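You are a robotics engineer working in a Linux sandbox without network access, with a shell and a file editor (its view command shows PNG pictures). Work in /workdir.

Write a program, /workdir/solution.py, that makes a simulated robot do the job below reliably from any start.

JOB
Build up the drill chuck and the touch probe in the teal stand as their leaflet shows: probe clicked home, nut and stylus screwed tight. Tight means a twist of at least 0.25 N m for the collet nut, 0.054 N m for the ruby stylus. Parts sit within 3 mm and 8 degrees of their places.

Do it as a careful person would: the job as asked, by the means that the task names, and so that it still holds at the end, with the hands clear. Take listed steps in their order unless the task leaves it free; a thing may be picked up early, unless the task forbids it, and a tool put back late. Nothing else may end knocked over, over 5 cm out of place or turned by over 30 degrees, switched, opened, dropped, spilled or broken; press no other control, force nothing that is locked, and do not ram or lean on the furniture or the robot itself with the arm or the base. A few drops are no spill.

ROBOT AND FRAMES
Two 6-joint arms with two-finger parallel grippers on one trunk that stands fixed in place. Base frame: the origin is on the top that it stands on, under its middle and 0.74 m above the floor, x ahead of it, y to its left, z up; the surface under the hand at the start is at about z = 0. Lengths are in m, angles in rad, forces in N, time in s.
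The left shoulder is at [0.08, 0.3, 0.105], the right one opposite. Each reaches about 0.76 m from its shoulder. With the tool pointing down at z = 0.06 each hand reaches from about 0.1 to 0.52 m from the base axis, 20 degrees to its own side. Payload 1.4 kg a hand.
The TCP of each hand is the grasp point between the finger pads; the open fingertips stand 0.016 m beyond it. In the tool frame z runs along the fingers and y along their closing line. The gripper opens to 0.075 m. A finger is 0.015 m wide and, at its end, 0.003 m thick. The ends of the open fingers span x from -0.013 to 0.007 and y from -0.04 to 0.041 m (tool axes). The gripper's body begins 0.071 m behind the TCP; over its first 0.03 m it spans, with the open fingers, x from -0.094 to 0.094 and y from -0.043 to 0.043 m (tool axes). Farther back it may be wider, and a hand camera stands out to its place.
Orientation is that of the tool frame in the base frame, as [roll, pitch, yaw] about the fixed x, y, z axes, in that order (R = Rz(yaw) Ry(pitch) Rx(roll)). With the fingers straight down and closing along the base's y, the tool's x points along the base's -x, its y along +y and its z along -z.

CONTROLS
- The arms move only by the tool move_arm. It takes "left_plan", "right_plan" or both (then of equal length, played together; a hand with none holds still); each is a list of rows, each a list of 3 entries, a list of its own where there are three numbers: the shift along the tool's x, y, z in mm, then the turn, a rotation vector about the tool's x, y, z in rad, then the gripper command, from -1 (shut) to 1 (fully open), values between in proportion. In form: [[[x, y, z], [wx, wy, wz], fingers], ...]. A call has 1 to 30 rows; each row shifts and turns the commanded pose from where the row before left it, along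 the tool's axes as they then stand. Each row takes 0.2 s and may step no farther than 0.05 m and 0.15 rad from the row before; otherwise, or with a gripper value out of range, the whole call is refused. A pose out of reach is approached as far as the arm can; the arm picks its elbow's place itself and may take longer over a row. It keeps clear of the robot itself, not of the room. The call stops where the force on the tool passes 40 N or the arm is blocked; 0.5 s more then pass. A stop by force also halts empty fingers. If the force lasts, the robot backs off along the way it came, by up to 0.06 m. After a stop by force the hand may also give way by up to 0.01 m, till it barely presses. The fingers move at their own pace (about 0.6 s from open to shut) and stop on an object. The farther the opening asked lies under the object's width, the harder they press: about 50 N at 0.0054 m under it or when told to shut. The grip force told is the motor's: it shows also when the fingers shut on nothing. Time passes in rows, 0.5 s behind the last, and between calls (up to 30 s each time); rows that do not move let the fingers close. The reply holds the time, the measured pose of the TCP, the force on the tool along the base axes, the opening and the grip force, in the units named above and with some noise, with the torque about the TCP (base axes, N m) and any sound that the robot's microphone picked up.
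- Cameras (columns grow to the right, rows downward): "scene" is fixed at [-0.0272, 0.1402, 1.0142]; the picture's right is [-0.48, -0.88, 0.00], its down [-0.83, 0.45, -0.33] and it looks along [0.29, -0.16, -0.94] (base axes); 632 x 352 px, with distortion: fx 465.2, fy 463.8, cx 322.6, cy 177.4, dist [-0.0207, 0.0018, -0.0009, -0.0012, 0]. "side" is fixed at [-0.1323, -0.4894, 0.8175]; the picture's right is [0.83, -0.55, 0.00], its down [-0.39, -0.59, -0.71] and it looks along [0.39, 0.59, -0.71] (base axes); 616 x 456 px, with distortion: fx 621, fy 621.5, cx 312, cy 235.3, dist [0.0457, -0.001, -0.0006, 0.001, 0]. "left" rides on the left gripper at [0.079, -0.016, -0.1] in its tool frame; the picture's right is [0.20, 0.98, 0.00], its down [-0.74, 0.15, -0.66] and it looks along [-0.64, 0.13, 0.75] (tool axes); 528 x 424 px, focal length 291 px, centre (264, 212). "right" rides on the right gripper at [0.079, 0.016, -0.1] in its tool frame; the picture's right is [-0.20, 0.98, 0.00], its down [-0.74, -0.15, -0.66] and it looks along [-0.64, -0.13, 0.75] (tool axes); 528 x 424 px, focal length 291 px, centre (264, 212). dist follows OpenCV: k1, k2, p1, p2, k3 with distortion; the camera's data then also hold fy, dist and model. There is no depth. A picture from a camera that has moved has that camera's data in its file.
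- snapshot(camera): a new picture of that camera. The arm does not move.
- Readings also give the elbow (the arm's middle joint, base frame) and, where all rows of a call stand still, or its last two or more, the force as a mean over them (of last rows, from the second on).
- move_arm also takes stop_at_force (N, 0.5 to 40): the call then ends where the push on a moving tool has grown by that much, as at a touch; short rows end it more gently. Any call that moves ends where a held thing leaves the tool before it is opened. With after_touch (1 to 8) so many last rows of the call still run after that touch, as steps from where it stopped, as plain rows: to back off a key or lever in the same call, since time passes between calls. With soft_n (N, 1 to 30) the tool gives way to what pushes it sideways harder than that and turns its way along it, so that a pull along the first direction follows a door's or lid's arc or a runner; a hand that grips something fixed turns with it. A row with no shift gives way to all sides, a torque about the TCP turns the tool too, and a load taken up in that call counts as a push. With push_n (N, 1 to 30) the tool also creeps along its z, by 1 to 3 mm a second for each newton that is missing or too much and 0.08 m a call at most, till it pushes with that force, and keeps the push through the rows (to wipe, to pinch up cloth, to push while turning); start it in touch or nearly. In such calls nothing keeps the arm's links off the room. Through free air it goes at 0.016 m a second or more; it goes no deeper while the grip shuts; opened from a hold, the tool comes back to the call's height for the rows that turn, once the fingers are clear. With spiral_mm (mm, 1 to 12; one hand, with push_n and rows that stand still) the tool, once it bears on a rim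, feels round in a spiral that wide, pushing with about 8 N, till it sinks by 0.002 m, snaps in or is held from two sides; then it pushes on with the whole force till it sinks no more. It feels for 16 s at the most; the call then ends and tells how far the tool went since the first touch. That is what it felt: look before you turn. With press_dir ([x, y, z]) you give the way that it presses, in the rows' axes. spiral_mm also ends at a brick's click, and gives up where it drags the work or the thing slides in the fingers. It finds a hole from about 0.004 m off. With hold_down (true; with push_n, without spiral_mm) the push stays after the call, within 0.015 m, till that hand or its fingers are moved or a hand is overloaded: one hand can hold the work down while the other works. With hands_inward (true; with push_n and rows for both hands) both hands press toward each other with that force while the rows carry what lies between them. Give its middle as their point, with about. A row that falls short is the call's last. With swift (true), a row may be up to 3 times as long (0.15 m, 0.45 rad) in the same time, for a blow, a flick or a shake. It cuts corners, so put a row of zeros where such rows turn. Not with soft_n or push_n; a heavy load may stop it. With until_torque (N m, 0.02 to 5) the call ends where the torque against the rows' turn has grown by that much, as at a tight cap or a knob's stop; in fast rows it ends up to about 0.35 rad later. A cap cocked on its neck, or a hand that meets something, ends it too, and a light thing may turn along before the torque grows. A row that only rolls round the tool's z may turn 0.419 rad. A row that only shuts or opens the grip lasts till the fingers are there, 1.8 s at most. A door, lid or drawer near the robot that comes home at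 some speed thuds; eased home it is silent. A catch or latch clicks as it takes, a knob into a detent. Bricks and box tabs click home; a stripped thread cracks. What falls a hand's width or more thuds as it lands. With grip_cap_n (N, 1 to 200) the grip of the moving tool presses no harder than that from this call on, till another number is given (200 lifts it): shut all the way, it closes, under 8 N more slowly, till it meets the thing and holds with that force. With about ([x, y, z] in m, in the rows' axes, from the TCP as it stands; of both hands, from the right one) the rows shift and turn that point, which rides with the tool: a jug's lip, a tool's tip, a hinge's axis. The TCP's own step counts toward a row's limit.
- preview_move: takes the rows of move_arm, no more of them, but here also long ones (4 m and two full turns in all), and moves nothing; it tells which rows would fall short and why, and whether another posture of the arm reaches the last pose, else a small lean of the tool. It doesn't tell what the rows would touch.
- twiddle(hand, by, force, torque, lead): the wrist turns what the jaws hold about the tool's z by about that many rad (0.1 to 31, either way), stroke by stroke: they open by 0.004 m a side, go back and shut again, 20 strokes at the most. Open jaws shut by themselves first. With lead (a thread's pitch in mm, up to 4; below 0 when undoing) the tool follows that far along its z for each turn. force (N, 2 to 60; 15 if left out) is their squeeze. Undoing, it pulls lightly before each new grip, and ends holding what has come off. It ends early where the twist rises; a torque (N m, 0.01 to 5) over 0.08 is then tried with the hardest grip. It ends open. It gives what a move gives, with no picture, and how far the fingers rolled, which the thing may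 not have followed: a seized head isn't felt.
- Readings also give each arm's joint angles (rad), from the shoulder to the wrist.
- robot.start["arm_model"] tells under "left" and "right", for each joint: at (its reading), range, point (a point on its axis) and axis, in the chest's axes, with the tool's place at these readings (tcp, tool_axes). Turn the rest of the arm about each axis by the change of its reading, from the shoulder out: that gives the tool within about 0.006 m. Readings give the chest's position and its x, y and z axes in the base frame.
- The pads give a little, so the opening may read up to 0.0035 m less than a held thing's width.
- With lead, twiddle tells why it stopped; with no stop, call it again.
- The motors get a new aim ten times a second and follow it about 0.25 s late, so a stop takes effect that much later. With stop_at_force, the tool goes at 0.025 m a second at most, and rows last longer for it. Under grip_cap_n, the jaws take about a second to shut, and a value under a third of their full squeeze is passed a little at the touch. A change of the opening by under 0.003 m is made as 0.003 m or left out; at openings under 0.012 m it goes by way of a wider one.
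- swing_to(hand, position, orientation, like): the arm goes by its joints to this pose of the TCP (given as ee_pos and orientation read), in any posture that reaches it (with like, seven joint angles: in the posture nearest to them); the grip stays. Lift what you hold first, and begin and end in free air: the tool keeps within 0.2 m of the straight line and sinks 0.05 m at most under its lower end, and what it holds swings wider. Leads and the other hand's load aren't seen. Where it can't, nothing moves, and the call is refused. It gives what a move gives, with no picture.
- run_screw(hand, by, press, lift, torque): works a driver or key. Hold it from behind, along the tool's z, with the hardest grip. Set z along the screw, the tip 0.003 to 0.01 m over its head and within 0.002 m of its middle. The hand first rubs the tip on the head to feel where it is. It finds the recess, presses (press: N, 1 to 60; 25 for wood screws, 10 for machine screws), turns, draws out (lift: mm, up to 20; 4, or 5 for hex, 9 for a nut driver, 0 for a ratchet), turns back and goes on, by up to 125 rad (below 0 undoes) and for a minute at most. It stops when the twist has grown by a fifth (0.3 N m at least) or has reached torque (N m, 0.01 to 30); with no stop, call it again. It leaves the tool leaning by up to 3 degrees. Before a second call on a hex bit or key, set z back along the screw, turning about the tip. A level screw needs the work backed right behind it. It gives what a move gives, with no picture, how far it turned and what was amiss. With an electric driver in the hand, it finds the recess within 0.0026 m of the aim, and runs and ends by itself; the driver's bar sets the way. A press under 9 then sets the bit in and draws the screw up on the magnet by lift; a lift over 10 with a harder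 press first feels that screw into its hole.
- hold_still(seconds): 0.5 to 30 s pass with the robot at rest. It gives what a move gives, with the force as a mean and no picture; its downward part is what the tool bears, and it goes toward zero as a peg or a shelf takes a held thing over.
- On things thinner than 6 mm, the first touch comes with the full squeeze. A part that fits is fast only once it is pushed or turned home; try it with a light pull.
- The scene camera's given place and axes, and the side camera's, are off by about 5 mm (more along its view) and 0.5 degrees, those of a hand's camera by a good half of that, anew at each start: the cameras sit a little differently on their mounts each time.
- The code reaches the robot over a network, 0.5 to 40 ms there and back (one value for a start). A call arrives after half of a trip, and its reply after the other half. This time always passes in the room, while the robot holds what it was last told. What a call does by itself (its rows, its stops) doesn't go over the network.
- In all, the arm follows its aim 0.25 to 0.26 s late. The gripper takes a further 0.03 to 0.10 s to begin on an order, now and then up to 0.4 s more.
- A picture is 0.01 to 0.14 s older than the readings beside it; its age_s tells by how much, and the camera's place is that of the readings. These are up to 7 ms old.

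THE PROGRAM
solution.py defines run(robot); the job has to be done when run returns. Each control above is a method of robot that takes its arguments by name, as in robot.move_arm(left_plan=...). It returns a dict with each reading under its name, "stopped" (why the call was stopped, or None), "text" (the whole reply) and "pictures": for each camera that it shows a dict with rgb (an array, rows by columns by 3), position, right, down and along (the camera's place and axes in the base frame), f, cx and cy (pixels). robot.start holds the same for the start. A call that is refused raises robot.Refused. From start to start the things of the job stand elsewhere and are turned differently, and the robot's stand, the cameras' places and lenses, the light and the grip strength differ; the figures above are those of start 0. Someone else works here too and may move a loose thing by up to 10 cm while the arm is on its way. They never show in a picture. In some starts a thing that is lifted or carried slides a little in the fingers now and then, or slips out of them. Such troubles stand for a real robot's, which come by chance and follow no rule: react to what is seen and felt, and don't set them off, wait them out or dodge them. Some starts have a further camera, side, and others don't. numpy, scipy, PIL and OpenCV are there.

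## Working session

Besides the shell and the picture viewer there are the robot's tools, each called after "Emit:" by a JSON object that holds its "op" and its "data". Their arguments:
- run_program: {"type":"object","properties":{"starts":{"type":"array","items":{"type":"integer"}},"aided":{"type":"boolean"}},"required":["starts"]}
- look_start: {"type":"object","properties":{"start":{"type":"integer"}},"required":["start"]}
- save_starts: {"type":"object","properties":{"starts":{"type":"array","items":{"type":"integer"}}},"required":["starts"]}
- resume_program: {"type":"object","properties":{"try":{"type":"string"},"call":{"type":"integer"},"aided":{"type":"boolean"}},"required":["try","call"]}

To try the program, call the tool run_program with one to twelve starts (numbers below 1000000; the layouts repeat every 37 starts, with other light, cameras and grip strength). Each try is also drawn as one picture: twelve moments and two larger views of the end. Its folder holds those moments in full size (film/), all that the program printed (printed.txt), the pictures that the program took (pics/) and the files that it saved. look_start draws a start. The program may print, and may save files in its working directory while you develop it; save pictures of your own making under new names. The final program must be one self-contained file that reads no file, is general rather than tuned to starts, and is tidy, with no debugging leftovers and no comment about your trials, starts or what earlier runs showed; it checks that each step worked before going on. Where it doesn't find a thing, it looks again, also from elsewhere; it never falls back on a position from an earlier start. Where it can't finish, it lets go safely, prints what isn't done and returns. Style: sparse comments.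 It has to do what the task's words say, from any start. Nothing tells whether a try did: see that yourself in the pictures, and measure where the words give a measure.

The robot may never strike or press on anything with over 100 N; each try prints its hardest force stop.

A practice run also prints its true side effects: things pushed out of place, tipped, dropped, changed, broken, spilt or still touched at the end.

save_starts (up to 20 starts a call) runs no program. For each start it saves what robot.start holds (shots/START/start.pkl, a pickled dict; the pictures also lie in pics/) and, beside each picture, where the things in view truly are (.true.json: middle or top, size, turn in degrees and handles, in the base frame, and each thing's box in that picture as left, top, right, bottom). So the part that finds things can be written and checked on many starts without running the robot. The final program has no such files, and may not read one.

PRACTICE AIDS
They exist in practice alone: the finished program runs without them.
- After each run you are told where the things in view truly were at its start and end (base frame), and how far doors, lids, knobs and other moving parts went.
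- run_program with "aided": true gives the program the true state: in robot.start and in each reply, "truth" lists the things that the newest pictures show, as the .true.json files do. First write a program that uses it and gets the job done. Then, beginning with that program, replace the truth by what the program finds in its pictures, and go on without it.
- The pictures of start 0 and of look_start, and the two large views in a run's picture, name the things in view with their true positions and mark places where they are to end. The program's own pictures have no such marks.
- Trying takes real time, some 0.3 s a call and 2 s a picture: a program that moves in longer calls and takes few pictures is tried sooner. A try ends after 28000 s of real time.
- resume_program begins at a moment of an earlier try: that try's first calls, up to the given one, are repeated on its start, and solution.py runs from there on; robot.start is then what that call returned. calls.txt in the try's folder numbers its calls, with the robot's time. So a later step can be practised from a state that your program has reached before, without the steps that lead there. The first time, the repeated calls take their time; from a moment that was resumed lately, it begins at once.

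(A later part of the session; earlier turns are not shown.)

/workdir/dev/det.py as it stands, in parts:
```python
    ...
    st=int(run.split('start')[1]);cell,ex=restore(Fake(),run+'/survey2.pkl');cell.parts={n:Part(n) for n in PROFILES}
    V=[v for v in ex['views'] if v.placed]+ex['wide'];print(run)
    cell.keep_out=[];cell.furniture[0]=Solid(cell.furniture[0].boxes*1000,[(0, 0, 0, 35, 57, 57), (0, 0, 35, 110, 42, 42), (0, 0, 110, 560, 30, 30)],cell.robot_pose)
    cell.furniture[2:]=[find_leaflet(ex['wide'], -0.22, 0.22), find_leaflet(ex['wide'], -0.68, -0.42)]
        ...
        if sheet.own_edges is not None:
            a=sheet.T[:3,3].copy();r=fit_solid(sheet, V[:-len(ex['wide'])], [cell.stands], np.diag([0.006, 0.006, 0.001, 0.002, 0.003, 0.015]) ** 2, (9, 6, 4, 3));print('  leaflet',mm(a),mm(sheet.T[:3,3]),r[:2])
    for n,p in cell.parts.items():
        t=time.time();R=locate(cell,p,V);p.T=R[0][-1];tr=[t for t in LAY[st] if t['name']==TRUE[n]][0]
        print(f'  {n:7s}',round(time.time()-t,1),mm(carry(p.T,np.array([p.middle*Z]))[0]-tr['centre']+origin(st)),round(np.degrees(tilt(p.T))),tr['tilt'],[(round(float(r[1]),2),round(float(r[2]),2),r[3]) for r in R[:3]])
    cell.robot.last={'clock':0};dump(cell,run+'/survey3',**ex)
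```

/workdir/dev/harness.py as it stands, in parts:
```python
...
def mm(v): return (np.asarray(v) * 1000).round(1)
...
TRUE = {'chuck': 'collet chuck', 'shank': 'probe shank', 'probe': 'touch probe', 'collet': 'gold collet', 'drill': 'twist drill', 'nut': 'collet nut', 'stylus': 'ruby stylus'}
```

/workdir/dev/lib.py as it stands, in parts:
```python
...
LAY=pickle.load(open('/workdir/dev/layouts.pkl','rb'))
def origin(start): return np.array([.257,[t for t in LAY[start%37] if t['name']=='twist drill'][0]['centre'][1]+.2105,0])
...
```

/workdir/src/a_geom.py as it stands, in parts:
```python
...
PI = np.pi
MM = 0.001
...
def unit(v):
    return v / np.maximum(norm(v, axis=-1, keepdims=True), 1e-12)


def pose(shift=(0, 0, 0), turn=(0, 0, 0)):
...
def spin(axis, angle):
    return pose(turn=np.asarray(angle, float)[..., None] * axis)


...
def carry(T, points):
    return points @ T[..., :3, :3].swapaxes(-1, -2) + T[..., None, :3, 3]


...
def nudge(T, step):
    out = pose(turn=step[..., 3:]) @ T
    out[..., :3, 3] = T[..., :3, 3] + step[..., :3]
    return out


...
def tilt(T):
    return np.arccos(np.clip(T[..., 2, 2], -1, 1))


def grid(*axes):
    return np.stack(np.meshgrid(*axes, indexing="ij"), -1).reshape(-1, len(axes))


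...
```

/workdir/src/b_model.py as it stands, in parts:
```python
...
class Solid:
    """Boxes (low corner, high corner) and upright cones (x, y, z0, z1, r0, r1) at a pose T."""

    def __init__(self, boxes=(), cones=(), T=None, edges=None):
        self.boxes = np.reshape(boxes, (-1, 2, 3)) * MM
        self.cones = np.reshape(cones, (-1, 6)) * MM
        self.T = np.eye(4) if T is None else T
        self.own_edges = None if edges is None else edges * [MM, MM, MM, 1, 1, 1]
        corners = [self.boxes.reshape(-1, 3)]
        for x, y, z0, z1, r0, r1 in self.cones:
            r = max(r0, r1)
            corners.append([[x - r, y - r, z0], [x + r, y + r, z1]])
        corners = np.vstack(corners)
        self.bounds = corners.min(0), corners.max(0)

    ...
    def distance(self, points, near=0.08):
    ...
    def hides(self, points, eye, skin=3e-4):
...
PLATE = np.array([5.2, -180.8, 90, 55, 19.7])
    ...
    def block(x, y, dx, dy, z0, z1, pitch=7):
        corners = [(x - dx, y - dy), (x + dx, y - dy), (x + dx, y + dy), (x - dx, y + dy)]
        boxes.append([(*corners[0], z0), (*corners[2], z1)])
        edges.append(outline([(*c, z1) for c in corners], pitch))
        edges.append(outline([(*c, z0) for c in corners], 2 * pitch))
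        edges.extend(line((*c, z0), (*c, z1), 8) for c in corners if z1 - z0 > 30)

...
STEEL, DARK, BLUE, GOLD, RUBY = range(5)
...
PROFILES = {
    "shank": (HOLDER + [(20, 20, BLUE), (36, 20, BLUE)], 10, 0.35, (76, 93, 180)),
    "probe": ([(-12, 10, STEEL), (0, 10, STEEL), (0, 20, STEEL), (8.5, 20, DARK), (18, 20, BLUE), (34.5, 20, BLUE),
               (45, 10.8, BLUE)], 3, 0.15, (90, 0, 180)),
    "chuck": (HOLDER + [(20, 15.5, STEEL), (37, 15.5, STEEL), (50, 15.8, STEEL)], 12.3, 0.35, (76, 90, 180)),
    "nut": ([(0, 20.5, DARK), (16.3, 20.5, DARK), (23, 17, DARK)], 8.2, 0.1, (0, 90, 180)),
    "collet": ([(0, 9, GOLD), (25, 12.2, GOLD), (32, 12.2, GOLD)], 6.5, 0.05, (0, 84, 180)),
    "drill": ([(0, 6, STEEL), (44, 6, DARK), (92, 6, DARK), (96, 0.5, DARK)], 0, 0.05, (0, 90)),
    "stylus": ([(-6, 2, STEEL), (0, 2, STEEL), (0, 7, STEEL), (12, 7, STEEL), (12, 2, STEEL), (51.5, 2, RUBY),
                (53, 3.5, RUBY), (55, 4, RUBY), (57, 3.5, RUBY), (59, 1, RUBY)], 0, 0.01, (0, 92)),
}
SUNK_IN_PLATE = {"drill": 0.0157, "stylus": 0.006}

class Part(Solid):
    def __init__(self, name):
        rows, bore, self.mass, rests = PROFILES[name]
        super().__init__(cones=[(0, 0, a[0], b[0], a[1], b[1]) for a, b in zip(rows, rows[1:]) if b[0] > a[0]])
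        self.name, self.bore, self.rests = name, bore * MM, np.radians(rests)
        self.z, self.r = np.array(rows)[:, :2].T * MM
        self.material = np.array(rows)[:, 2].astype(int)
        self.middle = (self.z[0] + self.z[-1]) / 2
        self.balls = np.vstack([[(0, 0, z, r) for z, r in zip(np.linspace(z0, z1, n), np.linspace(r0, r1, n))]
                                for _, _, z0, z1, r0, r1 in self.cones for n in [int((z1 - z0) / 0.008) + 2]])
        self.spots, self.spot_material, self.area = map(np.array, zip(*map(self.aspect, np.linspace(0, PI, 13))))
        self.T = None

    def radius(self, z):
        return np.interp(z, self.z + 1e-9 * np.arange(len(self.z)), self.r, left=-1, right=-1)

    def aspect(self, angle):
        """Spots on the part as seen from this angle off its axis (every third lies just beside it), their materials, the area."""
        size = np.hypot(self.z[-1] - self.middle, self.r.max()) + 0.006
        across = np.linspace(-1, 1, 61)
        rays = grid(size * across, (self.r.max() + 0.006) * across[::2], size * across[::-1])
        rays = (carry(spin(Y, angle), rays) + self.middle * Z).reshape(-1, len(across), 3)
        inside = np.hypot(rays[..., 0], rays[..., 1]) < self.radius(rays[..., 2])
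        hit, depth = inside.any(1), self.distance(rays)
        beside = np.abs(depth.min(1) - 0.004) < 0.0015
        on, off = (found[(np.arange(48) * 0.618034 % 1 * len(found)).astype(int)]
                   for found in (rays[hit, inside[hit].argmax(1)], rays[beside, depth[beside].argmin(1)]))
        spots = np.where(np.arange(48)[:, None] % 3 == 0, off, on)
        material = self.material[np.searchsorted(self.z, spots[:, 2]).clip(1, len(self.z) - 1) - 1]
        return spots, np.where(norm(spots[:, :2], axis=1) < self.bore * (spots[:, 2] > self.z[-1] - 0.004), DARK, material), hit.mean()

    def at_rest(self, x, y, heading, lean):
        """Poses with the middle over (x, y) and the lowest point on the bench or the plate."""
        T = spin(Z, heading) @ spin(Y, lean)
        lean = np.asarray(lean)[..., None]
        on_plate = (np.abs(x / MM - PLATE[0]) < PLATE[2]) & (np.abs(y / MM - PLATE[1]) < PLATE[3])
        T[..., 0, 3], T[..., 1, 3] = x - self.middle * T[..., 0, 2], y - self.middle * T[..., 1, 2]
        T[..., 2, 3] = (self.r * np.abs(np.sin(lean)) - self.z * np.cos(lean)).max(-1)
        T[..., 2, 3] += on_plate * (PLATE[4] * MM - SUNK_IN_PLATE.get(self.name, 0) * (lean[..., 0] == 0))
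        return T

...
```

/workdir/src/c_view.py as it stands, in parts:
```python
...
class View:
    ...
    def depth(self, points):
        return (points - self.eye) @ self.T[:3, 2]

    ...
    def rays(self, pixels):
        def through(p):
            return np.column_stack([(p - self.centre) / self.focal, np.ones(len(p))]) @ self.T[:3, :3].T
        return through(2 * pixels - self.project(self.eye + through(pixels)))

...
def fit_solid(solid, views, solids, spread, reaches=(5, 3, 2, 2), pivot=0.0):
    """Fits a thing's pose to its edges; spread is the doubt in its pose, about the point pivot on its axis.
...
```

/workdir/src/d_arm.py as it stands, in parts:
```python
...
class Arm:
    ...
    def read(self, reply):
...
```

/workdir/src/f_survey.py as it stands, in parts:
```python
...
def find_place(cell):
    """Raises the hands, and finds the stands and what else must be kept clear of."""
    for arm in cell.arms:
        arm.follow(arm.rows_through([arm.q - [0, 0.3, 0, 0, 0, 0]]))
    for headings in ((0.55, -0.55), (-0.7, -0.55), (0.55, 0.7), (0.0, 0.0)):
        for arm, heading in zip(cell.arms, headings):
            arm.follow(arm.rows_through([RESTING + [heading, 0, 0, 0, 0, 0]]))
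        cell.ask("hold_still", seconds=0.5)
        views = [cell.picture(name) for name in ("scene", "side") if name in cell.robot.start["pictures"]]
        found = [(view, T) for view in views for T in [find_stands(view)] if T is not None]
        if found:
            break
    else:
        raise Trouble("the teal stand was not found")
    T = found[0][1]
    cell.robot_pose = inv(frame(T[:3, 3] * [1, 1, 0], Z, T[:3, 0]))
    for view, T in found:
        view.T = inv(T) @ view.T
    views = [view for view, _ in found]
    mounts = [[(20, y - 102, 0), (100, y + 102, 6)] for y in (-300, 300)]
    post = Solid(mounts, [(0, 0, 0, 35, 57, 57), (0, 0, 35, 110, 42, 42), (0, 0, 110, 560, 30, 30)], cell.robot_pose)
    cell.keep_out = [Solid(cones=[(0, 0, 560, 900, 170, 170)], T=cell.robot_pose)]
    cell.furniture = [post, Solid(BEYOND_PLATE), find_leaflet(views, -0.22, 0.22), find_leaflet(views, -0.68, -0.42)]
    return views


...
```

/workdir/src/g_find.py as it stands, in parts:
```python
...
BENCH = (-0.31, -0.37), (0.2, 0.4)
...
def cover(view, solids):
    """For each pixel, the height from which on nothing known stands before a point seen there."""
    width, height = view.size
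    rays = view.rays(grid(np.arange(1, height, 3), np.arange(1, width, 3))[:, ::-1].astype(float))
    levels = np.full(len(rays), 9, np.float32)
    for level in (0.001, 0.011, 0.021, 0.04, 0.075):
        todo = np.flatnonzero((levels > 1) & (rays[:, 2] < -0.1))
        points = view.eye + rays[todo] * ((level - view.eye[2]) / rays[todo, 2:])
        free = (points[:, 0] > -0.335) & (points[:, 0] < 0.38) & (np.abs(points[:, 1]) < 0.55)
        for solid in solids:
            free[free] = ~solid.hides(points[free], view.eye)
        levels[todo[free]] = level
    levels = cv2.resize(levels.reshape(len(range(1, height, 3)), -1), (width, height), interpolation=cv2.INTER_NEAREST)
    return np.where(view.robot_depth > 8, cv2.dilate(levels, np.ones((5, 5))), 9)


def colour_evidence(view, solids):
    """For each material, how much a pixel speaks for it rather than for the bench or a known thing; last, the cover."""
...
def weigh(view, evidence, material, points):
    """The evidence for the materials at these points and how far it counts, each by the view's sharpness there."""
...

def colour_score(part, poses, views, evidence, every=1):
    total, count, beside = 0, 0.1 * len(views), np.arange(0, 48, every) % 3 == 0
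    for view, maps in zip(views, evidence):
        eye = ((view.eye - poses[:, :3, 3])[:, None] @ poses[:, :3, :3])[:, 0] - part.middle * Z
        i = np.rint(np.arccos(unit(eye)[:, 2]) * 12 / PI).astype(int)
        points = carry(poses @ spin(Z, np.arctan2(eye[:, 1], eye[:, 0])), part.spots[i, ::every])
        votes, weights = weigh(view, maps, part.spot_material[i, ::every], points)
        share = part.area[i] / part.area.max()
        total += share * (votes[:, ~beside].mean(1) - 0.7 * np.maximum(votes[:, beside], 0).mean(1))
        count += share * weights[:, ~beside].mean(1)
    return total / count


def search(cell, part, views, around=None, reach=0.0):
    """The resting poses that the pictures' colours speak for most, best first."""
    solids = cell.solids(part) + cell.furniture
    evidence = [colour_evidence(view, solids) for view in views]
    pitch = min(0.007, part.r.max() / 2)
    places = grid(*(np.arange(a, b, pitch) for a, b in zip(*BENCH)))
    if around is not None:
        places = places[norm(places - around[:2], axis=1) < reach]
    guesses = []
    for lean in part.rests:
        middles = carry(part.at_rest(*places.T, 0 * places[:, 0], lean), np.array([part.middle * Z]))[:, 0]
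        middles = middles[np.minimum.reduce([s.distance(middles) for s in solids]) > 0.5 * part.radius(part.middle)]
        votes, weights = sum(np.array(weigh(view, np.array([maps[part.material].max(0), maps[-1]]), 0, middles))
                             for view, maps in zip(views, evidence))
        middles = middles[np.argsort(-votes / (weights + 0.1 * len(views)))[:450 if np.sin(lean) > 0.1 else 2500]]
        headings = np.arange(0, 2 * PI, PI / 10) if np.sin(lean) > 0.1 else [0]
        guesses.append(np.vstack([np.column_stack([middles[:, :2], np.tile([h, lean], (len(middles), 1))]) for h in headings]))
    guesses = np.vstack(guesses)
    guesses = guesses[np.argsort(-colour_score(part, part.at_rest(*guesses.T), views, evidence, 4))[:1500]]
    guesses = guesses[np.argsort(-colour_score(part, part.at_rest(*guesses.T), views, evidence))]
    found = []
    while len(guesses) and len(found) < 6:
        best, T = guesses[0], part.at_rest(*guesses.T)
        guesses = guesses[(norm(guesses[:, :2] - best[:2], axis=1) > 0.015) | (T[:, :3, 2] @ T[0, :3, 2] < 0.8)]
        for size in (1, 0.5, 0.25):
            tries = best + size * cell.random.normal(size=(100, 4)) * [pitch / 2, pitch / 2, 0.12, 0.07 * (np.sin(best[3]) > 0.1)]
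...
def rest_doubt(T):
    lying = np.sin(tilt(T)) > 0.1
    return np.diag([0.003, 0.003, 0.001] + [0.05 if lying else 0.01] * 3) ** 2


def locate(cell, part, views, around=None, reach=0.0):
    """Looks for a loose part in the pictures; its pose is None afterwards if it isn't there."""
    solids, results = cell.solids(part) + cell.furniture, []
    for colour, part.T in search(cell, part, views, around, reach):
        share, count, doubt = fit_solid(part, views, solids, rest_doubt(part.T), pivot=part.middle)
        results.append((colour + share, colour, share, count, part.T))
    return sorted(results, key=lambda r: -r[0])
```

View /workdir/tmp/m.png

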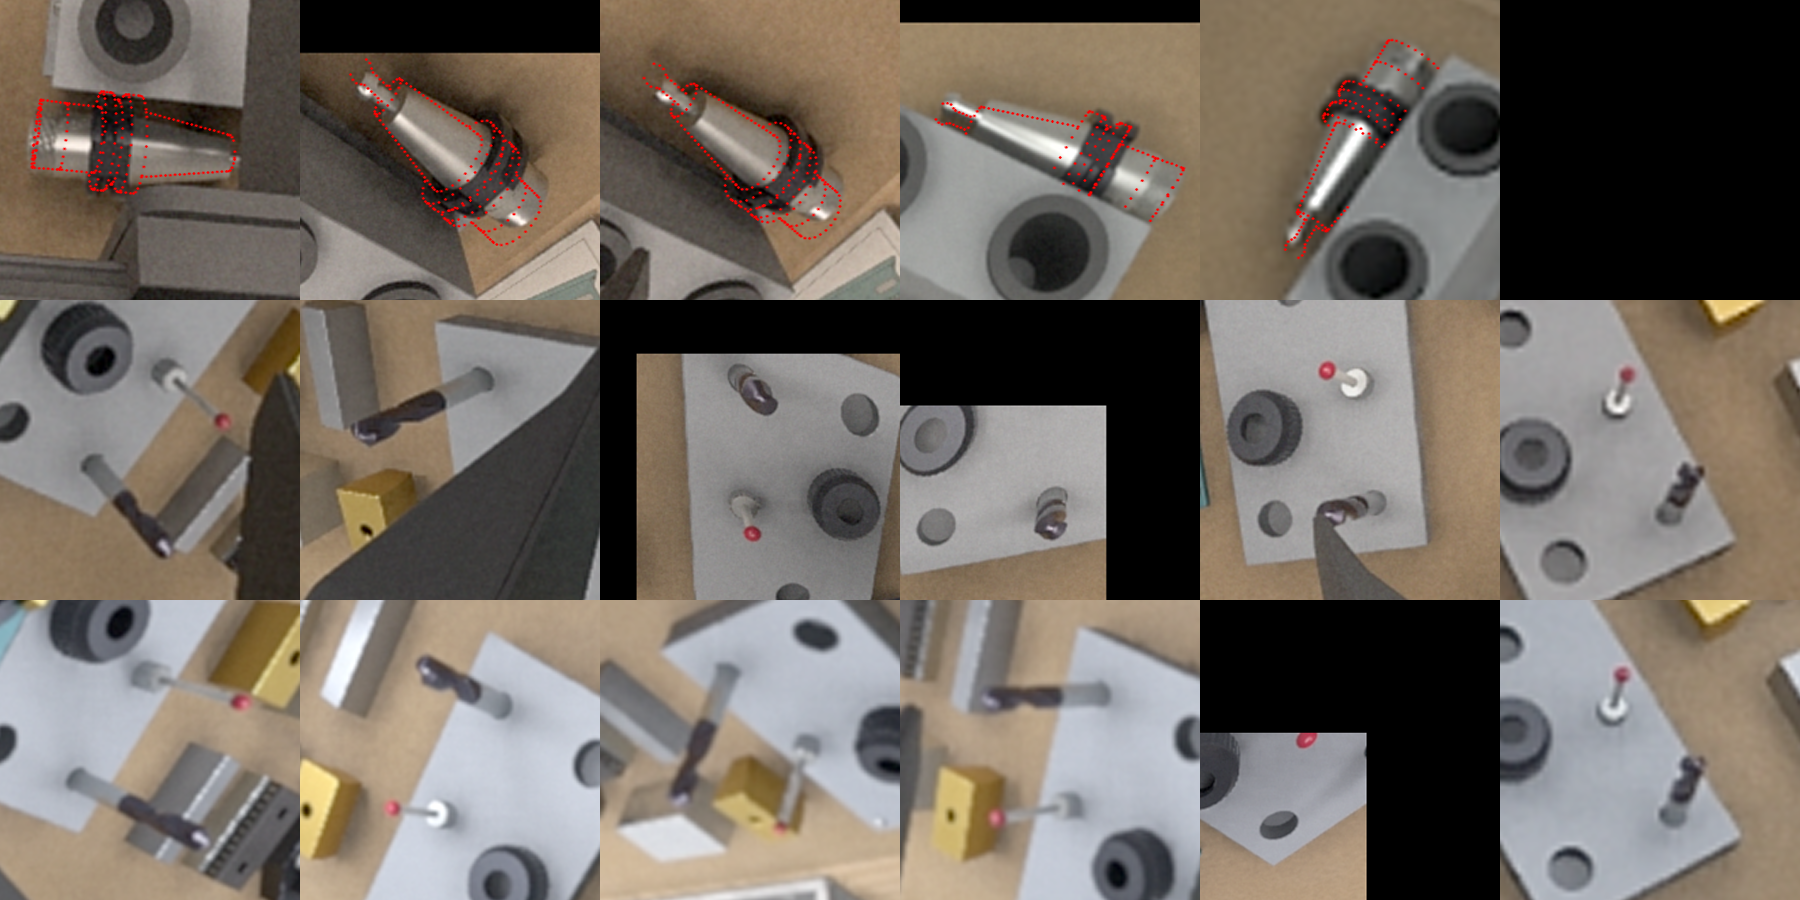

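```bash
cd /workdir && python - <<'E'
s=open('src/b_model.py').read()
s=s.replace('''SUNK_IN_PLATE =''','''MARK_AT = {"shank": 0.028, "probe": 0.026, "chuck": 0.01, "nut": 0.011, "collet": 0.016, "drill": 0.07, "stylus": 0.055}
SUNK_IN_PLATE =''')
s=s.replace("self.middle = (self.z[0] + self.z[-1]) / 2","self.middle, self.mark = (self.z[0] + self.z[-1]) / 2, MARK_AT[name]")
a=s.index("        on, off = (found");b=s.index("    def at_rest")
s=s[:a]+'''        on, off, share = rays[hit, inside[hit].argmax(1)], rays[beside, depth[beside].argmin(1)], np.arange(48) * 0.618034 % 1
        weights = np.cumsum(np.bincount(self.material_at(on))[self.material_at(on)] ** -0.7)
        spots = on[np.searchsorted(weights, share * weights[-1])]
        spots[::3] = off[(share[::3] * len(off)).astype(int)]
        return spots, self.material_at(spots), hit.mean()

    def material_at(self, points):
        material = self.material[np.searchsorted(self.z, points[:, 2]).clip(1, len(self.z) - 1) - 1]
        return np.where(norm(points[:, :2], axis=1) < self.bore * (points[:, 2] > self.z[-1] - 0.004), DARK, material)

'''+s[b:]
s=s.replace("Poses with the middle over","Poses with the most telling spot over").replace("x - self.middle * T[..., 0, 2], y - self.middle * T[..., 1, 2]","x - self.mark * T[..., 0, 2], y - self.mark * T[..., 1, 2]")
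open('src/b_model.py','w').write(s)
s=open('src/g_find.py').read()
a=s.index("    guesses = []\n");b=s.index("    guesses = np.vstack(guesses)")
s=s[:a]+'''    own = part.material_at(np.array([[1, 0, part.mark]]))[0]
    telling = [np.array([(maps[own] + maps[part.material].max(0)) / 2, maps[-1]]) for maps in evidence]
    guesses = []
    for lean in part.rests:
        marks = carry(part.at_rest(*places.T, 0 * places[:, 0], lean), np.array([part.mark * Z]))[:, 0]
        marks = marks[np.minimum.reduce([s.distance(marks) for s in solids]) > 0.6 * part.radius(part.mark)]
        votes, weights = sum(np.array(weigh(view, maps, 0, marks)) for view, maps in zip(views, telling))
        marks = marks[np.argsort(-votes / (weights + 0.1 * len(views)))[:350 if np.sin(lean) > 0.1 else 1000]]
        headings = np.arange(0, 2 * PI, PI / 12) if np.sin(lean) > 0.1 else [0]
        guesses.append(np.vstack([np.column_stack([marks[:, :2], np.tile([h, lean], (len(marks), 1))]) for h in headings]))
'''+s[b:]
a=s.index("def locate")
s=s[:a]+'''def locate(cell, part, views, around=None, reach=0.0):
    """Looks for a loose part in the pictures; its pose is None afterwards if it isn't there."""
    solids, results = cell.solids(part) + cell.furniture, []
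    for colour, T in search(cell, part, views, around, reach):
        for size in (0, 1, 1, 1, 1, 1)[:6 if not results else 1]:
            part.T = nudge(T, size * cell.random.normal(size=6) * np.sqrt(np.diag(rest_doubt(T))))
            share, count, _ = fit_solid(part, views, solids, rest_doubt(T), (7, 5, 3, 2, 2), part.middle)
            results.append((colour + share * count / (count + 8 * len(views)), colour, share, count, part.T))
    return sorted(results, key=lambda r: -r[0])
'''
open('src/g_find.py','w').write(s)
s=open('dev/det.py').read()
s=s.replace("[(round(float(r[1]),2),round(float(r[2]),2),r[3]) for r in R[:3]]","[(round(float(r[1]),2),round(float(r[2]),2),r[3]) for r in R[:1]+[r for r in R if norm(r[-1][:3,2:]-p.T[:3,2:],axis=0).max()>.02][:1]+[r for r in R if norm(r[-1][:3,3]-p.T[:3,3])>.06][:1]]")
open('dev/det.py','w').write(s)
E
cd dev; (python det.py 0 14 4 22 1 3 | grep -v 'leaflet\|state' > /tmp/a.txt &  python det.py 9 10 16 27 29 31 | grep -v 'leaflet\|state' > /tmp/b.txt; wait); cat /tmp/a.txt /tmp/b.txt
```

```text
../runs/009_start0
  shank   4.0 [2.9 1.3 3.8] 80 75 [(0.5, 0.71, 2252), (0.5, 0.7, 2262), (0.29, 0.7, 1670)]
  probe   3.2 [ 0.6 -0.1 -0.6] 90 90 [(0.51, 0.8, 1379), (0.51, 0.48, 1370), (0.27, 0.48, 1379)]
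  chuck   4.4 [ 0.6  0.9 -0.7] 90 90 [(0.54, 0.77, 1831), (0.54, 0.45, 1796), (0.3, 0.12, 1289)]
  nut     2.9 [-1.3  5.9  4.7] 87 0 [(0.37, 0.41, 723), (0.37, 0.41, 601), (0.36, 0.09, 411)]
  collet  2.9 [-0.5  0.9  0.1] 0 0 [(0.26, 0.87, 950), (0.16, 0.51, 889), (0.09, 0.27, 55)]
  drill   3.3 [ 91.6  37.7 -26.2] 91 0 [(0.16, 0.25, 568), (0.15, 0.27, 365), (0.15, 0.27, 365)]
  stylus  3.6 [ 0.4 -0.6 -0.1] 1 0 [(0.23, 0.9, 434), (0.23, 0.51, 372), (0.09, 0.26, 273)]
../runs/009_start14
  shank   3.8 [0.6 0.7 0.3] 180 180 [(0.29, 0.83, 2509), (0.2, 0.56, 1505), (0.2, 0.56, 1505)]
  probe   3.3 [ 1.   0.2 -0.1] 91 90 [(0.51, 0.85, 1902), (0.21, 0.43, 987), (0.21, 0.43, 987)]
  chuck   4.1 [-0.4  1.6 -1. ] 90 90 [(0.51, 0.72, 1600), (0.51, 0.62, 1582), (0.2, 0.28, 2277)]
  nut     2.9 [-2.3  1.   0.6] 99 0 [(0.43, 0.59, 636), (0.43, 0.55, 634), (0.42, 0.1, 124)]
  collet  3.1 [ 0.2 -0.4  0.2] 0 0 [(0.39, 0.88, 973), (0.35, 0.58, 786), (0.08, 0.08, 145)]
  drill   5.0 [ 0.1 -0.1  0.4] 0 0 [(0.18, 0.79, 913), (0.1, 0.52, 273), (0.1, 0.52, 273)]
  stylus  3.5 [ 0.3 -0.2  0.1] 1 0 [(0.26, 0.92, 653), (0.19, 0.25, 267), (0.19, 0.25, 267)]
../runs/010_start1
  shank   4.2 [-0.2  0.4 -0.5] 84 84 [(0.65, 0.78, 2225), (0.65, 0.45, 2045), (0.25, 0.73, 1608)]
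  probe   3.4 [ 1.2  1.6 -0.4] 91 90 [(0.39, 0.87, 1720), (0.27, 0.51, 1752), (0.16, 0.5, 1188)]
  chuck   3.9 [ 0.5  1.9 -0.6] 90 90 [(0.52, 0.78, 1793), (0.36, 0.48, 1888), (0.33, 0.15, 1493)]
  nut     2.9 [-4.9  5.9  4.2] 89 0 [(0.42, 0.43, 964), (0.43, 0.4, 748), (0.4, 0.14, 640)]
  collet  2.8 [ 0.3 -0.2 -0.2] 0 0 [(0.16, 0.87, 720), (0.18, 0.6, 625), (0.08, 0.68, 37)]
  drill   5.2 [ -19.3 -125.6   -3.5] 0 0 [(0.22, 0.42, 511), (0.22, 0.38, 511), (0.18, 0.11, 561)]
  stylus  3.4 [ 0.6 -0.7  0. ] 0 0 [(0.18, 0.93, 661), (0.11, 0.38, 466), (0.11, 0.38, 466)]
../runs/010_start22
  shank   4.4 [ 0.3 -0.3 -0.5] 84 84 [(0.59, 0.77, 2407), (0.3, 0.72, 1100), (0.3, 0.72, 1100)]
  probe   3.7 [-0.5  0.7 -0.8] 91 90 [(0.53, 0.79, 2109), (0.53, 0.48, 2147), (0.35, 0.37, 493)]
  chuck   4.2 [ 0.4  1.4 -1. ] 90 90 [(0.55, 0.79, 1225), (0.55, 0.4, 1181)]
  nut     2.9 [0.4 0.3 1. ] 96 0 [(0.37, 0.46, 620), (0.37, 0.37, 705), (0.31, 0.14, 315)]
  collet  3.1 [-0.4 -0.1 -0.2] 0 0 [(0.39, 0.88, 548), (0.38, 0.56, 475), (0.1, 0.24, 49)]
  drill   5.4 [ 53.8 415.6 -34.1] 80 0 [(0.45, 0.73, 129), (0.45, 0.37, 257), (0.31, 0.31, 108)]
  stylus  3.7 [ 0.3 -0.5  0.2] 0 0 [(0.2, 0.88, 478), (0.2, 0.87, 478), (0.16, 0.25, 875)]
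../runs/010_start3
  shank   4.3 [-0.2  0.7 -0.9] 84 84 [(0.65, 0.79, 3284), (0.65, 0.34, 3330), (0.18, 0.54, 2742)]
  probe   3.0 [ 0.9 -0.5 -0.1] 91 90 [(0.42, 0.86, 1228), (0.42, 0.49, 1176), (0.2, 0.32, 1850)]
  chuck   4.6 [-0.8  1.2 -0.6] 77 76 [(0.54, 0.74, 2938), (0.54, 0.62, 2949), (0.33, 0.15, 1431)]
  nut     4.2 [ 0.9 -0.  -1.3] 109 0 [(0.47, 0.59, 547), (0.47, 0.41, 654), (0.44, 0.12, 451)]
  collet  3.3 [0.9 1.5 0. ] 0 0 [(0.45, 0.87, 1134), (0.37, 0.61, 957), (0.1, 0.15, 117)]
  drill   3.0 [-0.  -0.3 -1.1] 0 0 [(0.13, 0.84, 557), (0.15, 0.44, 284), (0.15, 0.44, 284)]
  stylus  3.5 [ 0.1 -0.3  0.4] 0 0 [(0.23, 0.86, 580), (0.12, 0.31, 272), (0.12, 0.31, 272)]
../runs/010_start4
  shank   4.1 [-0.1  1.  -0.4] 77 76 [(0.51, 0.77, 1965), (0.51, 0.5, 1892), (0.23, 0.64, 2586)]
  probe   3.3 [-0.5  0.3 -0.7] 89 90 [(0.47, 0.83, 1271), (0.47, 0.51, 1309), (0.23, 0.39, 1715)]
  chuck   4.5 [ 0.6  1.  -1. ] 89 90 [(0.6, 0.77, 2831), (0.6, 0.48, 2746), (0.29, 0.15, 1395)]
  nut     2.7 [-181.7  308.3  -11.4] 89 0 [(0.38, 0.12, 652), (0.38, 0.11, 661)]
  collet  2.8 [-0.3  0.7 -0.1] 0 0 [(0.42, 0.85, 1152), (0.27, 0.52, 981), (0.08, 0.15, 59)]
  drill   3.3 [ 35.4  44.9 -28.3] 88 0 [(0.21, 0.31, 867), (0.16, 0.42, 358), (0.16, 0.42, 358)]
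  stylus  3.2 [ 0.2 -0.3  0.3] 0 0 [(0.2, 0.89, 444), (0.14, 0.28, 238), (0.14, 0.28, 238)]
../runs/010_start10
  shank   3.9 [-0.2  0.6 -0.5] 84 84 [(0.53, 0.79, 2219), (0.53, 0.58, 2214), (0.24, 0.72, 490)]
  probe   3.2 [ 0.6  1.  -0.4] 91 90 [(0.4, 0.85, 1659), (0.4, 0.56, 1630), (0.23, 0.53, 200)]
  chuck   3.7 [-0.2  1.1 -0.5] 91 90 [(0.39, 0.8, 543), (0.39, 0.54, 373), (0.23, 0.18, 910)]
  nut     2.7 [-3.2  3.   6. ] 89 0 [(0.3, 0.4, 709), (0.3, 0.4, 636), (0.28, 0.13, 376)]
  collet  3.0 [0.4 0.8 0.1] 0 0 [(0.5, 0.85, 923), (0.42, 0.59, 740)]
  drill   2.8 [-0.1 -0.4 -0.9] 0 0 [(0.14, 0.83, 498), (0.13, 0.48, 482), (0.13, 0.48, 482)]
  stylus  3.1 [ 0.1 -0.3 -0.2] 0 0 [(0.18, 0.95, 444), (0.16, 0.48, 252), (0.16, 0.48, 252)]
../runs/010_start16
  shank   3.0 [-0.8  0.8 -0.8] 85 84 [(0.57, 0.74, 1468), (0.57, 0.73, 1462), (0.4, 0.7, 1269)]
  probe   2.5 [-0.8  2.2  2.6] 101 90 [(0.3, 0.55, 1277), (0.3, 0.5, 1326), (0.25, 0.36, 619)]
  chuck   3.6 [-0.7  0.6 -0.4] 91 90 [(0.63, 0.76, 1391), (0.63, 0.41, 1218)]
  nut     2.2 [-203.5  161.   -12.3] 90 0 [(0.39, 0.11, 182), (0.38, 0.15, 128)]
  collet  2.3 [ 0.2 -0.4  0.8] 1 0 [(0.42, 0.89, 393), (0.39, 0.51, 352), (0.2, 0.2, 327)]
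  drill   2.7 [ 44.3 348.7 -44.9] 90 0 [(0.26, 0.59, 86), (0.25, 0.3, 929), (0.25, 0.3, 929)]
  stylus  2.7 [ 0.3 -0.7  0.2] 0 0 [(0.25, 0.9, 503), (0.15, 0.37, 176), (0.15, 0.37, 176)]
../runs/010_start27
  shank   5.3 [ 0.1  1.4 -0.8] 84 84 [(0.49, 0.84, 1533), (0.49, 0.61, 1480), (0.26, 0.8, 2755)]
  probe   3.4 [ 1.  -0.1 -0.3] 90 90 [(0.39, 0.89, 1505), (0.33, 0.49, 1351), (0.2, 0.49, 1881)]
  chuck   4.8 [ 0.4  1.  -0.7] 90 90 [(0.49, 0.83, 2975), (0.5, 0.6, 2993), (0.22, 0.27, 2651)]
  nut     2.9 [-2.4  3.2  4.6] 93 0 [(0.42, 0.46, 703), (0.42, 0.44, 749), (0.41, 0.25, 602)]
  collet  2.7 [-0.8  0.6 -0.5] 1 0 [(0.46, 0.88, 759), (0.34, 0.58, 627), (0.11, 0.2, 44)]
  drill   3.0 [ 0.  -0.4  0.6] 0 0 [(0.14, 0.85, 666), (0.14, 0.27, 431), (0.14, 0.27, 431)]
  stylus  3.4 [ 0.4 -0.8 -0.1] 0 0 [(0.27, 0.91, 491), (0.13, 0.4, 502), (0.13, 0.4, 502)]
../runs/010_start29
  shank   4.7 [-0.7  0.6 -0.8] 84 84 [(0.54, 0.82, 2191), (0.54, 0.76, 2222), (0.41, 0.41, 1405)]
  probe   4.4 [ 0.1  1.5 -0.5] 91 90 [(0.64, 0.82, 1451), (0.64, 0.38, 1378), (0.31, 0.19, 708)]
  chuck   4.5 [-0.1  0.3 -0.7] 90 90 [(0.51, 0.75, 2986), (0.44, 0.43, 2892), (0.3, 0.16, 927)]
  nut     2.7 [-185.   317.5  -10.3] 85 0 [(0.48, 0.18, 307), (0.47, 0.19, 306)]
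  collet  3.1 [ 0.2  0.9 -0. ] 1 0 [(0.42, 0.87, 973), (0.31, 0.57, 832), (0.11, 0.19, 21)]
  drill   3.4 [-20.6 340.8 -46.2] 91 0 [(0.32, 0.57, 211), (0.32, 0.52, 218), (0.24, 0.31, 1084)]
  stylus  3.5 [ 0.  -0.1  0.5] 0 0 [(0.23, 0.88, 510), (0.16, 0.24, 333), (0.16, 0.24, 333)]
../runs/010_start31
  shank   3.5 [ 0.2  0.5 -0.4] 91 90 [(0.56, 0.78, 2244), (0.31, 0.3, 2325), (0.31, 0.3, 2325)]
  probe   4.7 [-0.9  0.1 -0.4] 91 90 [(0.58, 0.83, 1808), (0.58, 0.36, 1766), (0.33, 0.34, 649)]
  chuck   4.1 [ 0.1  1.6 -0.8] 90 90 [(0.54, 0.76, 1271), (0.5, 0.44, 1271), (0.34, 0.19, 640)]
  nut     2.8 [ 0.1 -0.5 -0.1] 85 0 [(0.48, 0.6, 577), (0.51, 0.43, 881)]
  collet  2.8 [ 1.1  1.3 -0. ] 0 0 [(0.34, 0.83, 906), (0.39, 0.64, 634), (0.23, 0.28, 253)]
  drill   2.9 [ 64.4 422.  -40.2] 81 0 [(0.27, 0.33, 207), (0.28, 0.31, 171), (0.28, 0.31, 171)]
  stylus  3.3 [ 0.1 -0.4  0.3] 1 0 [(0.23, 0.9, 534), (0.24, 0.34, 460), (0.24, 0.34, 460)]
../runs/010_start9
  shank   4.3 [-0.6  1.2 -0.7] 84 84 [(0.61, 0.8, 2444), (0.61, 0.47, 2382), (0.45, 0.35, 1542)]
  probe   3.9 [-0.1  1.1 -0.7] 91 90 [(0.63, 0.81, 1630), (0.63, 0.46, 1726), (0.28, 0.19, 913)]
  chuck   6.3 [ 0.7 -0.1 -0.9] 90 90 [(0.5, 0.81, 1848), (0.5, 0.54, 1871), (0.23, 0.31, 1588)]
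  nut     3.0 [ 0.7  0.  -0.4] 99 0 [(0.42, 0.56, 603), (0.47, 0.43, 970), (0.42, 0.18, 389)]
  collet  2.8 [-0.7  0.6 -0. ] 0 0 [(0.3, 0.86, 1029), (0.3, 0.38, 1095), (0.0, 0.0, 0)]
  drill   3.1 [   3.  -127.3   -6.2] 0 0 [(0.13, 0.34, 310), (0.11, 0.19, 426), (0.11, 0.19, 426)]
  stylus  3.5 [ 0.1 -0.3  0.5] 0 0 [(0.24, 0.91, 546), (0.2, 0.45, 308), (0.2, 0.45, 308)]
```

```bash
cd /workdir && python - <<'E'
s=open('src/b_model.py').read()
s=s.replace("(76, 93, 180)","(76, 84, 91, 180)").replace("(76, 90, 180)","(76, 84, 91, 180)").replace("0.15, (90, 0, 180))","0.15, (90, 0, 180))")
s=s.replace("SUNK_IN_PLATE = {\"drill\": 0.0157, \"stylus\": 0.006}","PLATE_HOLES = {\"drill\": (-0.058, -0.2105, 0.004), \"stylus\": (0.004, -0.2105, 0.0197)}")
s=s.replace('''        lean = np.asarray(lean)[..., None]
''','''        lean = np.asarray(lean)[..., None]
''').replace('''        T[..., 2, 3] = (self.r * np.abs(np.sin(lean)) - self.z * np.cos(lean)).max(-1)
        T[..., 2, 3] += on_plate * (PLATE[4] * MM - SUNK_IN_PLATE.get(self.name, 0) * (lean[..., 0] == 0))
''','''        T[..., 2, 3] = (self.r * np.abs(np.sin(lean)) - self.z * np.cos(lean)).max(-1) + on_plate * PLATE[4] * MM
''').replace("0.05, (0, 90)),","0.05, (90,)),").replace("0.01, (0, 92)),","0.01, (93,)),")
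open('src/b_model.py','w').write(s)
s=open('src/g_find.py').read()
a=s.index("def colour_score")
s=s[:a]+'''def colour_score(part, poses, views, evidence, every=1, only=None):
    total, count, beside = 0, 0.1 * len(views), np.arange(0, 48, every) % 3 == 0
    for view, maps in zip(views, evidence):
        eye = ((view.eye - poses[:, :3, 3])[:, None] @ poses[:, :3, :3])[:, 0] - part.middle * Z
        i = np.rint(np.arccos(unit(eye)[:, 2]) * 12 / PI).astype(int)
        points = carry(poses @ spin(Z, np.arctan2(eye[:, 1], eye[:, 0])), part.spots[i, ::every])
        material = part.spot_material[i, ::every]
        votes, weights = np.array(weigh(view, maps, material, points)) * (1 if only is None else 2 * (material == only))
        share = part.area[i] / part.area.max()
        total += share * (votes[:, ~beside].mean(1) - 0.7 * np.maximum(votes[:, beside], 0).mean(1))
        count += share * weights[:, ~beside].mean(1)
    return total / count


def likely_poses(cell, part, views, evidence, around, reach):
    """For each way that the part can rest, the few poses that the pictures' colours speak for most."""
    pitch = min(0.007, part.r.max() / 2)
    places = grid(*(np.arange(a, b, pitch) for a, b in zip(*BENCH)))
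    places = places[norm(places - around[:2], axis=1) < reach]
    telling = [np.array([(maps[part.own] + maps[part.material].max(0)) / 2, maps[-1]]) for maps in evidence]

    def scores(guesses, every=1):
        return colour_score(part, part.at_rest(*guesses.T, lean), views, evidence, every)

    for lean in part.rests if len(places) else ():
        lying = np.sin(lean) > 0.1
        marks = carry(part.at_rest(*places.T, 0 * places[:, 0], lean), np.array([part.mark * Z]))[:, 0]
        free = np.minimum.reduce([s.distance(marks) for s in cell.solids(part) + cell.furniture]) > 0.6 * part.radius(part.mark)
        votes, weights = sum(np.array(weigh(view, maps, 0, marks)) for view, maps in zip(views, telling))
        marks = marks[np.argsort(-votes / (weights + 0.1 * len(views)) - 9 * free)[:300]]
        guesses = np.vstack([marks * [1, 1, 0] + heading * Z for heading in np.arange(24 if lying else 1) * PI / 12])
        guesses = guesses[np.argsort(-scores(guesses, 4))[:500]]
        guesses = guesses[np.argsort(-scores(guesses))]
        for _ in range(3):
            best = guesses[0]
            guesses = np.vstack([guesses[(norm(guesses[:, :2] - best[:2], axis=1) > 0.015) | (np.cos(guesses[:, 2] - best[2]) < 0.8)], best])
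            for size in (1, 0.4):
                tries = np.vstack([best, best + size * cell.random.normal(size=(60, 3)) * [pitch / 2, pitch / 2, 0.12]])
                best = tries[scores(tries).argmax()]
            yield part.at_rest(*best, lean)


def rest_doubt(T):
    turn = np.diag([0.03, 0.03, 0.06] if np.sin(tilt(T)) > 0.1 else [0.01] * 3) ** 2
    return np.block([[np.diag([0.003, 0.003, 0.001]) ** 2, 0 * turn], [0 * turn, turn]])


def locate(cell, part, views, around=np.zeros(3), reach=1.0):
    """Looks for a loose part in the pictures. Its pose is None afterwards if they don't show it."""
    solids = cell.solids(part) + cell.furniture
    evidence = [colour_evidence(view, solids) for view in views]

    def fit(T):
        part.T = T
        share, count, _ = fit_solid(part, views, solids, rest_doubt(T), (7, 5, 3, 2, 2), part.middle)
        share *= count / (count + 2 * len(views) + 10)
        colour, own = (colour_score(part, part.T[None], views, evidence, only=only)[0] for only in (None, part.own))
        return (colour + share if share > 0.55 and own > 0.08 else -1), part.T, colour, own, share, count

    best = fit(pose(PLATE_HOLES[part.name])) if part.name in PLATE_HOLES else (-1,)
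    if best[0] < 0:
        poses = np.array(list(likely_poses(cell, part, views, evidence, around, reach))).reshape(-1, 4, 4)
        poses = poses[np.argsort(-colour_score(part, poses, views, evidence))[:7]] if len(poses) else poses
        shaken = [nudge(T, cell.random.multivariate_normal(np.zeros(6), rest_doubt(T))) for T in poses[:2] for _ in range(2)]
        best = max(map(fit, [*poses, *shaken]), key=lambda result: result[0], default=best)
    part.T = best[1] if best[0] > 0 else None
    return best
'''
s=s.replace('''        for solid in solids:
            free[free] = ~solid.hides(points[free], view.eye)
        levels[todo[free]] = level
''','''        for solid in solids:
            hidden = np.flatnonzero(free)[solid.hides(points[free], view.eye)]
            free[hidden] = False
            levels[todo[hidden]] -= solid.dark
        levels[todo[free]] = level
''').replace("(levels > 1) &","(levels == 9) &")
open('src/g_find.py','w').write(s)
s=open('src/b_model.py').read()
s=s.replace("self.spots, self.spot_material, self.area =","self.own = self.material_at(np.array([[1, 0, self.mark]]))[0]\n        self.spots, self.spot_material, self.area =")
s=s.replace("T=None, edges=None):\n","T=None, edges=None, dark=False):\n        self.dark = dark\n")
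s=s.replace("if b[0] > a[0]])","if b[0] > a[0]], dark=True)")
open('src/b_model.py','w').write(s)
s=open('src/f_survey.py').read()
s=s.replace("(0, 0, 110, 560, 30, 30)], cell.robot_pose)","(0, 0, 110, 560, 30, 30)], cell.robot_pose, dark=True)")
s=s.replace("[[(20, y - 102, 0), (100, y + 102, 6)] for","[[(15, y - 106, 0), (105, y + 106, 6)] for")
open('src/f_survey.py','w').write(s)
s=open('dev/det.py').read()
s=s.replace("Solid(cell.furniture[0].boxes*1000,","Solid([[(15, y - 106, 0), (105, y + 106, 6)] for y in (-300,300)],").replace("30, 30)],cell.robot_pose)","30, 30)],cell.robot_pose,dark=True);cell.stands.dark=cell.furniture[1].dark=False")
a=s.index("        t=time.time()");b=s.index("    cell.robot.last")
s=s[:a]+'''        t=time.time();R=locate(cell,p,V);tr=[t for t in LAY[st] if t['name']==TRUE[n]][0]
        if p.T is None: print('  ',n,'NOT FOUND',np.round(R[2:],2));continue
        e=mm(carry(p.T,np.array([p.middle*Z]))[0]-tr['centre']+origin(st));dt=np.degrees(tilt(p.T))-tr['tilt']
        print(f' {n[:3]}',np.round(R[2:5],2),*((e,round(dt)) if norm(e)>2.5 or abs(dt)>2.5 else ()),end='')
    print()
'''+s[b:]
s=s.replace("print(run)","print(st)").replace(";print('  leaflet',mm(a),mm(sheet.T[:3,3]),r[:2])","")
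open('dev/det.py','w').write(s)
E
cd dev; time (python det.py 0 14 4 22 1 3 | grep -v 'state' > /tmp/a.txt &  python det.py 9 10 16 27 29 31 | grep -v 'state' > /tmp/b.txt; wait); cat /tmp/a.txt /tmp/b.txt
```

```text
0
 sha [0.46 0.49 0.69] [3.  1.5 4.7] 6 pro [0.49 0.39 0.77] chu [0.51 0.58 0.75]   nut NOT FOUND [  0.35   0.4    0.3  645.  ]
 col [0.23 0.32 0.83]   drill NOT FOUND [  0.18   0.23   0.31 814.  ]
 sty [0.2  0.41 0.8 ]
14
   shank NOT FOUND [   0.27   -0.02    0.81 2511.  ]
 pro [0.51 0.49 0.83] chu [0.51 0.6  0.7 ] nut [0.4  0.44 0.62] [156.7 163.8 -24.4] 180 col [0.36 0.49 0.84] dri [0.16 0.23 0.76] sty [0.27 0.67 0.86]
1
 sha [0.62 0.5  0.77] pro [0.36 0.38 0.84] chu [0.52 0.52 0.76]   nut NOT FOUND [  0.41   0.45   0.39 745.  ]
 col [0.12 0.09 0.82] dri [0.09 0.12 0.8 ] sty [0.15 0.36 0.86]
22
 sha [0.59 0.44 0.75] pro [0.46 0.54 0.77] chu [0.52 0.5  0.75]   nut NOT FOUND [  0.44   0.49   0.35 890.  ]
 col [0.32 0.36 0.82]   drill NOT FOUND [  0.26   0.38   0.19 145.  ]
 sty [0.18 0.44 0.81]
3
 sha [0.6  0.67 0.78] pro [0.39 0.44 0.82] chu [0.46 0.6  0.73]   nut NOT FOUND [  0.42   0.47   0.4  631.  ]
 col [0.43 0.49 0.83] dri [0.09 0.14 0.81] sty [0.22 0.47 0.8 ]
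4
 sha [0.49 0.49 0.75] pro [0.41 0.38 0.8 ] chu [0.61 0.59 0.76]   nut NOT FOUND [  0.35   0.39   0.29 648.  ]
 col [0.4  0.4  0.82] dri [0.08 0.12 0.77] sty [0.2  0.47 0.79]
10
 sha [0.53 0.45 0.77] pro [0.34 0.41 0.83] chu [0.36 0.33 0.73]   nut NOT FOUND [  0.28   0.31   0.39 781.  ]
 col [0.47 0.58 0.8 ] dri [0.1  0.16 0.77] sty [0.18 0.41 0.87]
16
 sha [0.56 0.55 0.72] pro [0.23 0.36 0.78] chu [0.57 0.68 0.74]   nut NOT FOUND [  0.3    0.33   0.31 667.  ]
 col [0.39 0.48 0.8 ]   drill NOT FOUND [  0.22   0.32   0.27 952.  ]
 sty [0.25 0.56 0.84]
27
 sha [0.48 0.3  0.82] pro [0.38 0.36 0.86] chu [0.46 0.58 0.82]   nut NOT FOUND [  0.44   0.48   0.42 699.  ]
 col [0.45 0.48 0.82] dri [0.08 0.11 0.8 ] sty [0.24 0.51 0.82]
29
 sha [0.54 0.53 0.81] pro [0.58 0.57 0.79] chu [0.48 0.53 0.74]   nut NOT FOUND [  0.4    0.44   0.33 735.  ]
 col [0.4  0.49 0.84] dri [0.09 0.12 0.75] sty [0.22 0.48 0.82]
31
 sha [0.52 0.47 0.77] pro [0.56 0.53 0.81] chu [0.52 0.59 0.73] nut [0.51 0.56 0.59] [ 0.6 -1.1 -0.7] 87 col [0.34 0.43 0.79] dri [0.06 0.1  0.75] sty [0.2  0.45 0.83]
9
 sha [0.61 0.44 0.78] pro [0.54 0.52 0.79] chu [0.45 0.43 0.78]   nut NOT FOUND [  0.52   0.57   0.41 902.  ]
 col [0.27 0.23 0.81] dri [0.08 0.12 0.74] sty [0.21 0.43 0.84]
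real	2m58.507s
user	5m30.728s
sys	0m6.061s
```

```bash
cd /workdir && sed -i 's/> 0.6 \* part.radius(part.mark)/> 0.4 * part.radius(part.mark)/; s/if share > 0.55 and own > 0.08 else/if share > 0.55 and own > -0.1 and colour > 0.02 else/' src/g_find.py && cd dev && time (python det.py 0 14 22 | grep -v 'state' > /tmp/a.txt &  python det.py 16 31 1| grep -v 'state' > /tmp/b.txt; wait); cat /tmp/a.txt /tmp/b.txt
```

```text
0
 sha [0.46 0.49 0.69] [3.  1.5 4.7] 6 pro [0.49 0.39 0.77] chu [0.51 0.58 0.75] nut [0.52 0.58 0.82] col [0.23 0.32 0.83] dri [0.05 0.07 0.7 ] sty [0.2  0.41 0.8 ]
14
 sha [ 0.26 -0.03  0.82] pro [0.51 0.5  0.83] chu [0.52 0.61 0.7 ] nut [0.63 0.7  0.88] col [0.36 0.49 0.84] dri [0.17 0.25 0.76] sty [0.24 0.59 0.86]
22
 sha [0.59 0.44 0.75] pro [0.46 0.54 0.77] chu [0.52 0.5  0.75] nut [0.52 0.58 0.85] col [0.32 0.36 0.82] dri [0.06 0.07 0.72] sty [0.19 0.44 0.81]
1
 sha [0.62 0.5  0.77] pro [0.36 0.38 0.84] chu [0.52 0.52 0.76] nut [0.58 0.65 0.89] col [0.12 0.09 0.82] dri [0.09 0.12 0.8 ] sty [0.17 0.36 0.87]
16
 sha [0.56 0.55 0.72] pro [0.22 0.36 0.78] chu [0.57 0.68 0.74] nut [0.54 0.59 0.84] col [0.39 0.48 0.8 ] dri [0.05 0.07 0.78] sty [0.22 0.49 0.84]
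31
 sha [0.52 0.47 0.77] pro [0.56 0.53 0.81] chu [0.52 0.59 0.73] nut [0.59 0.64 0.89] col [0.34 0.43 0.79] dri [0.06 0.1  0.75] sty [0.2  0.45 0.83]
real	1m33.262s
user	2m50.710s
sys	0m3.831s
```

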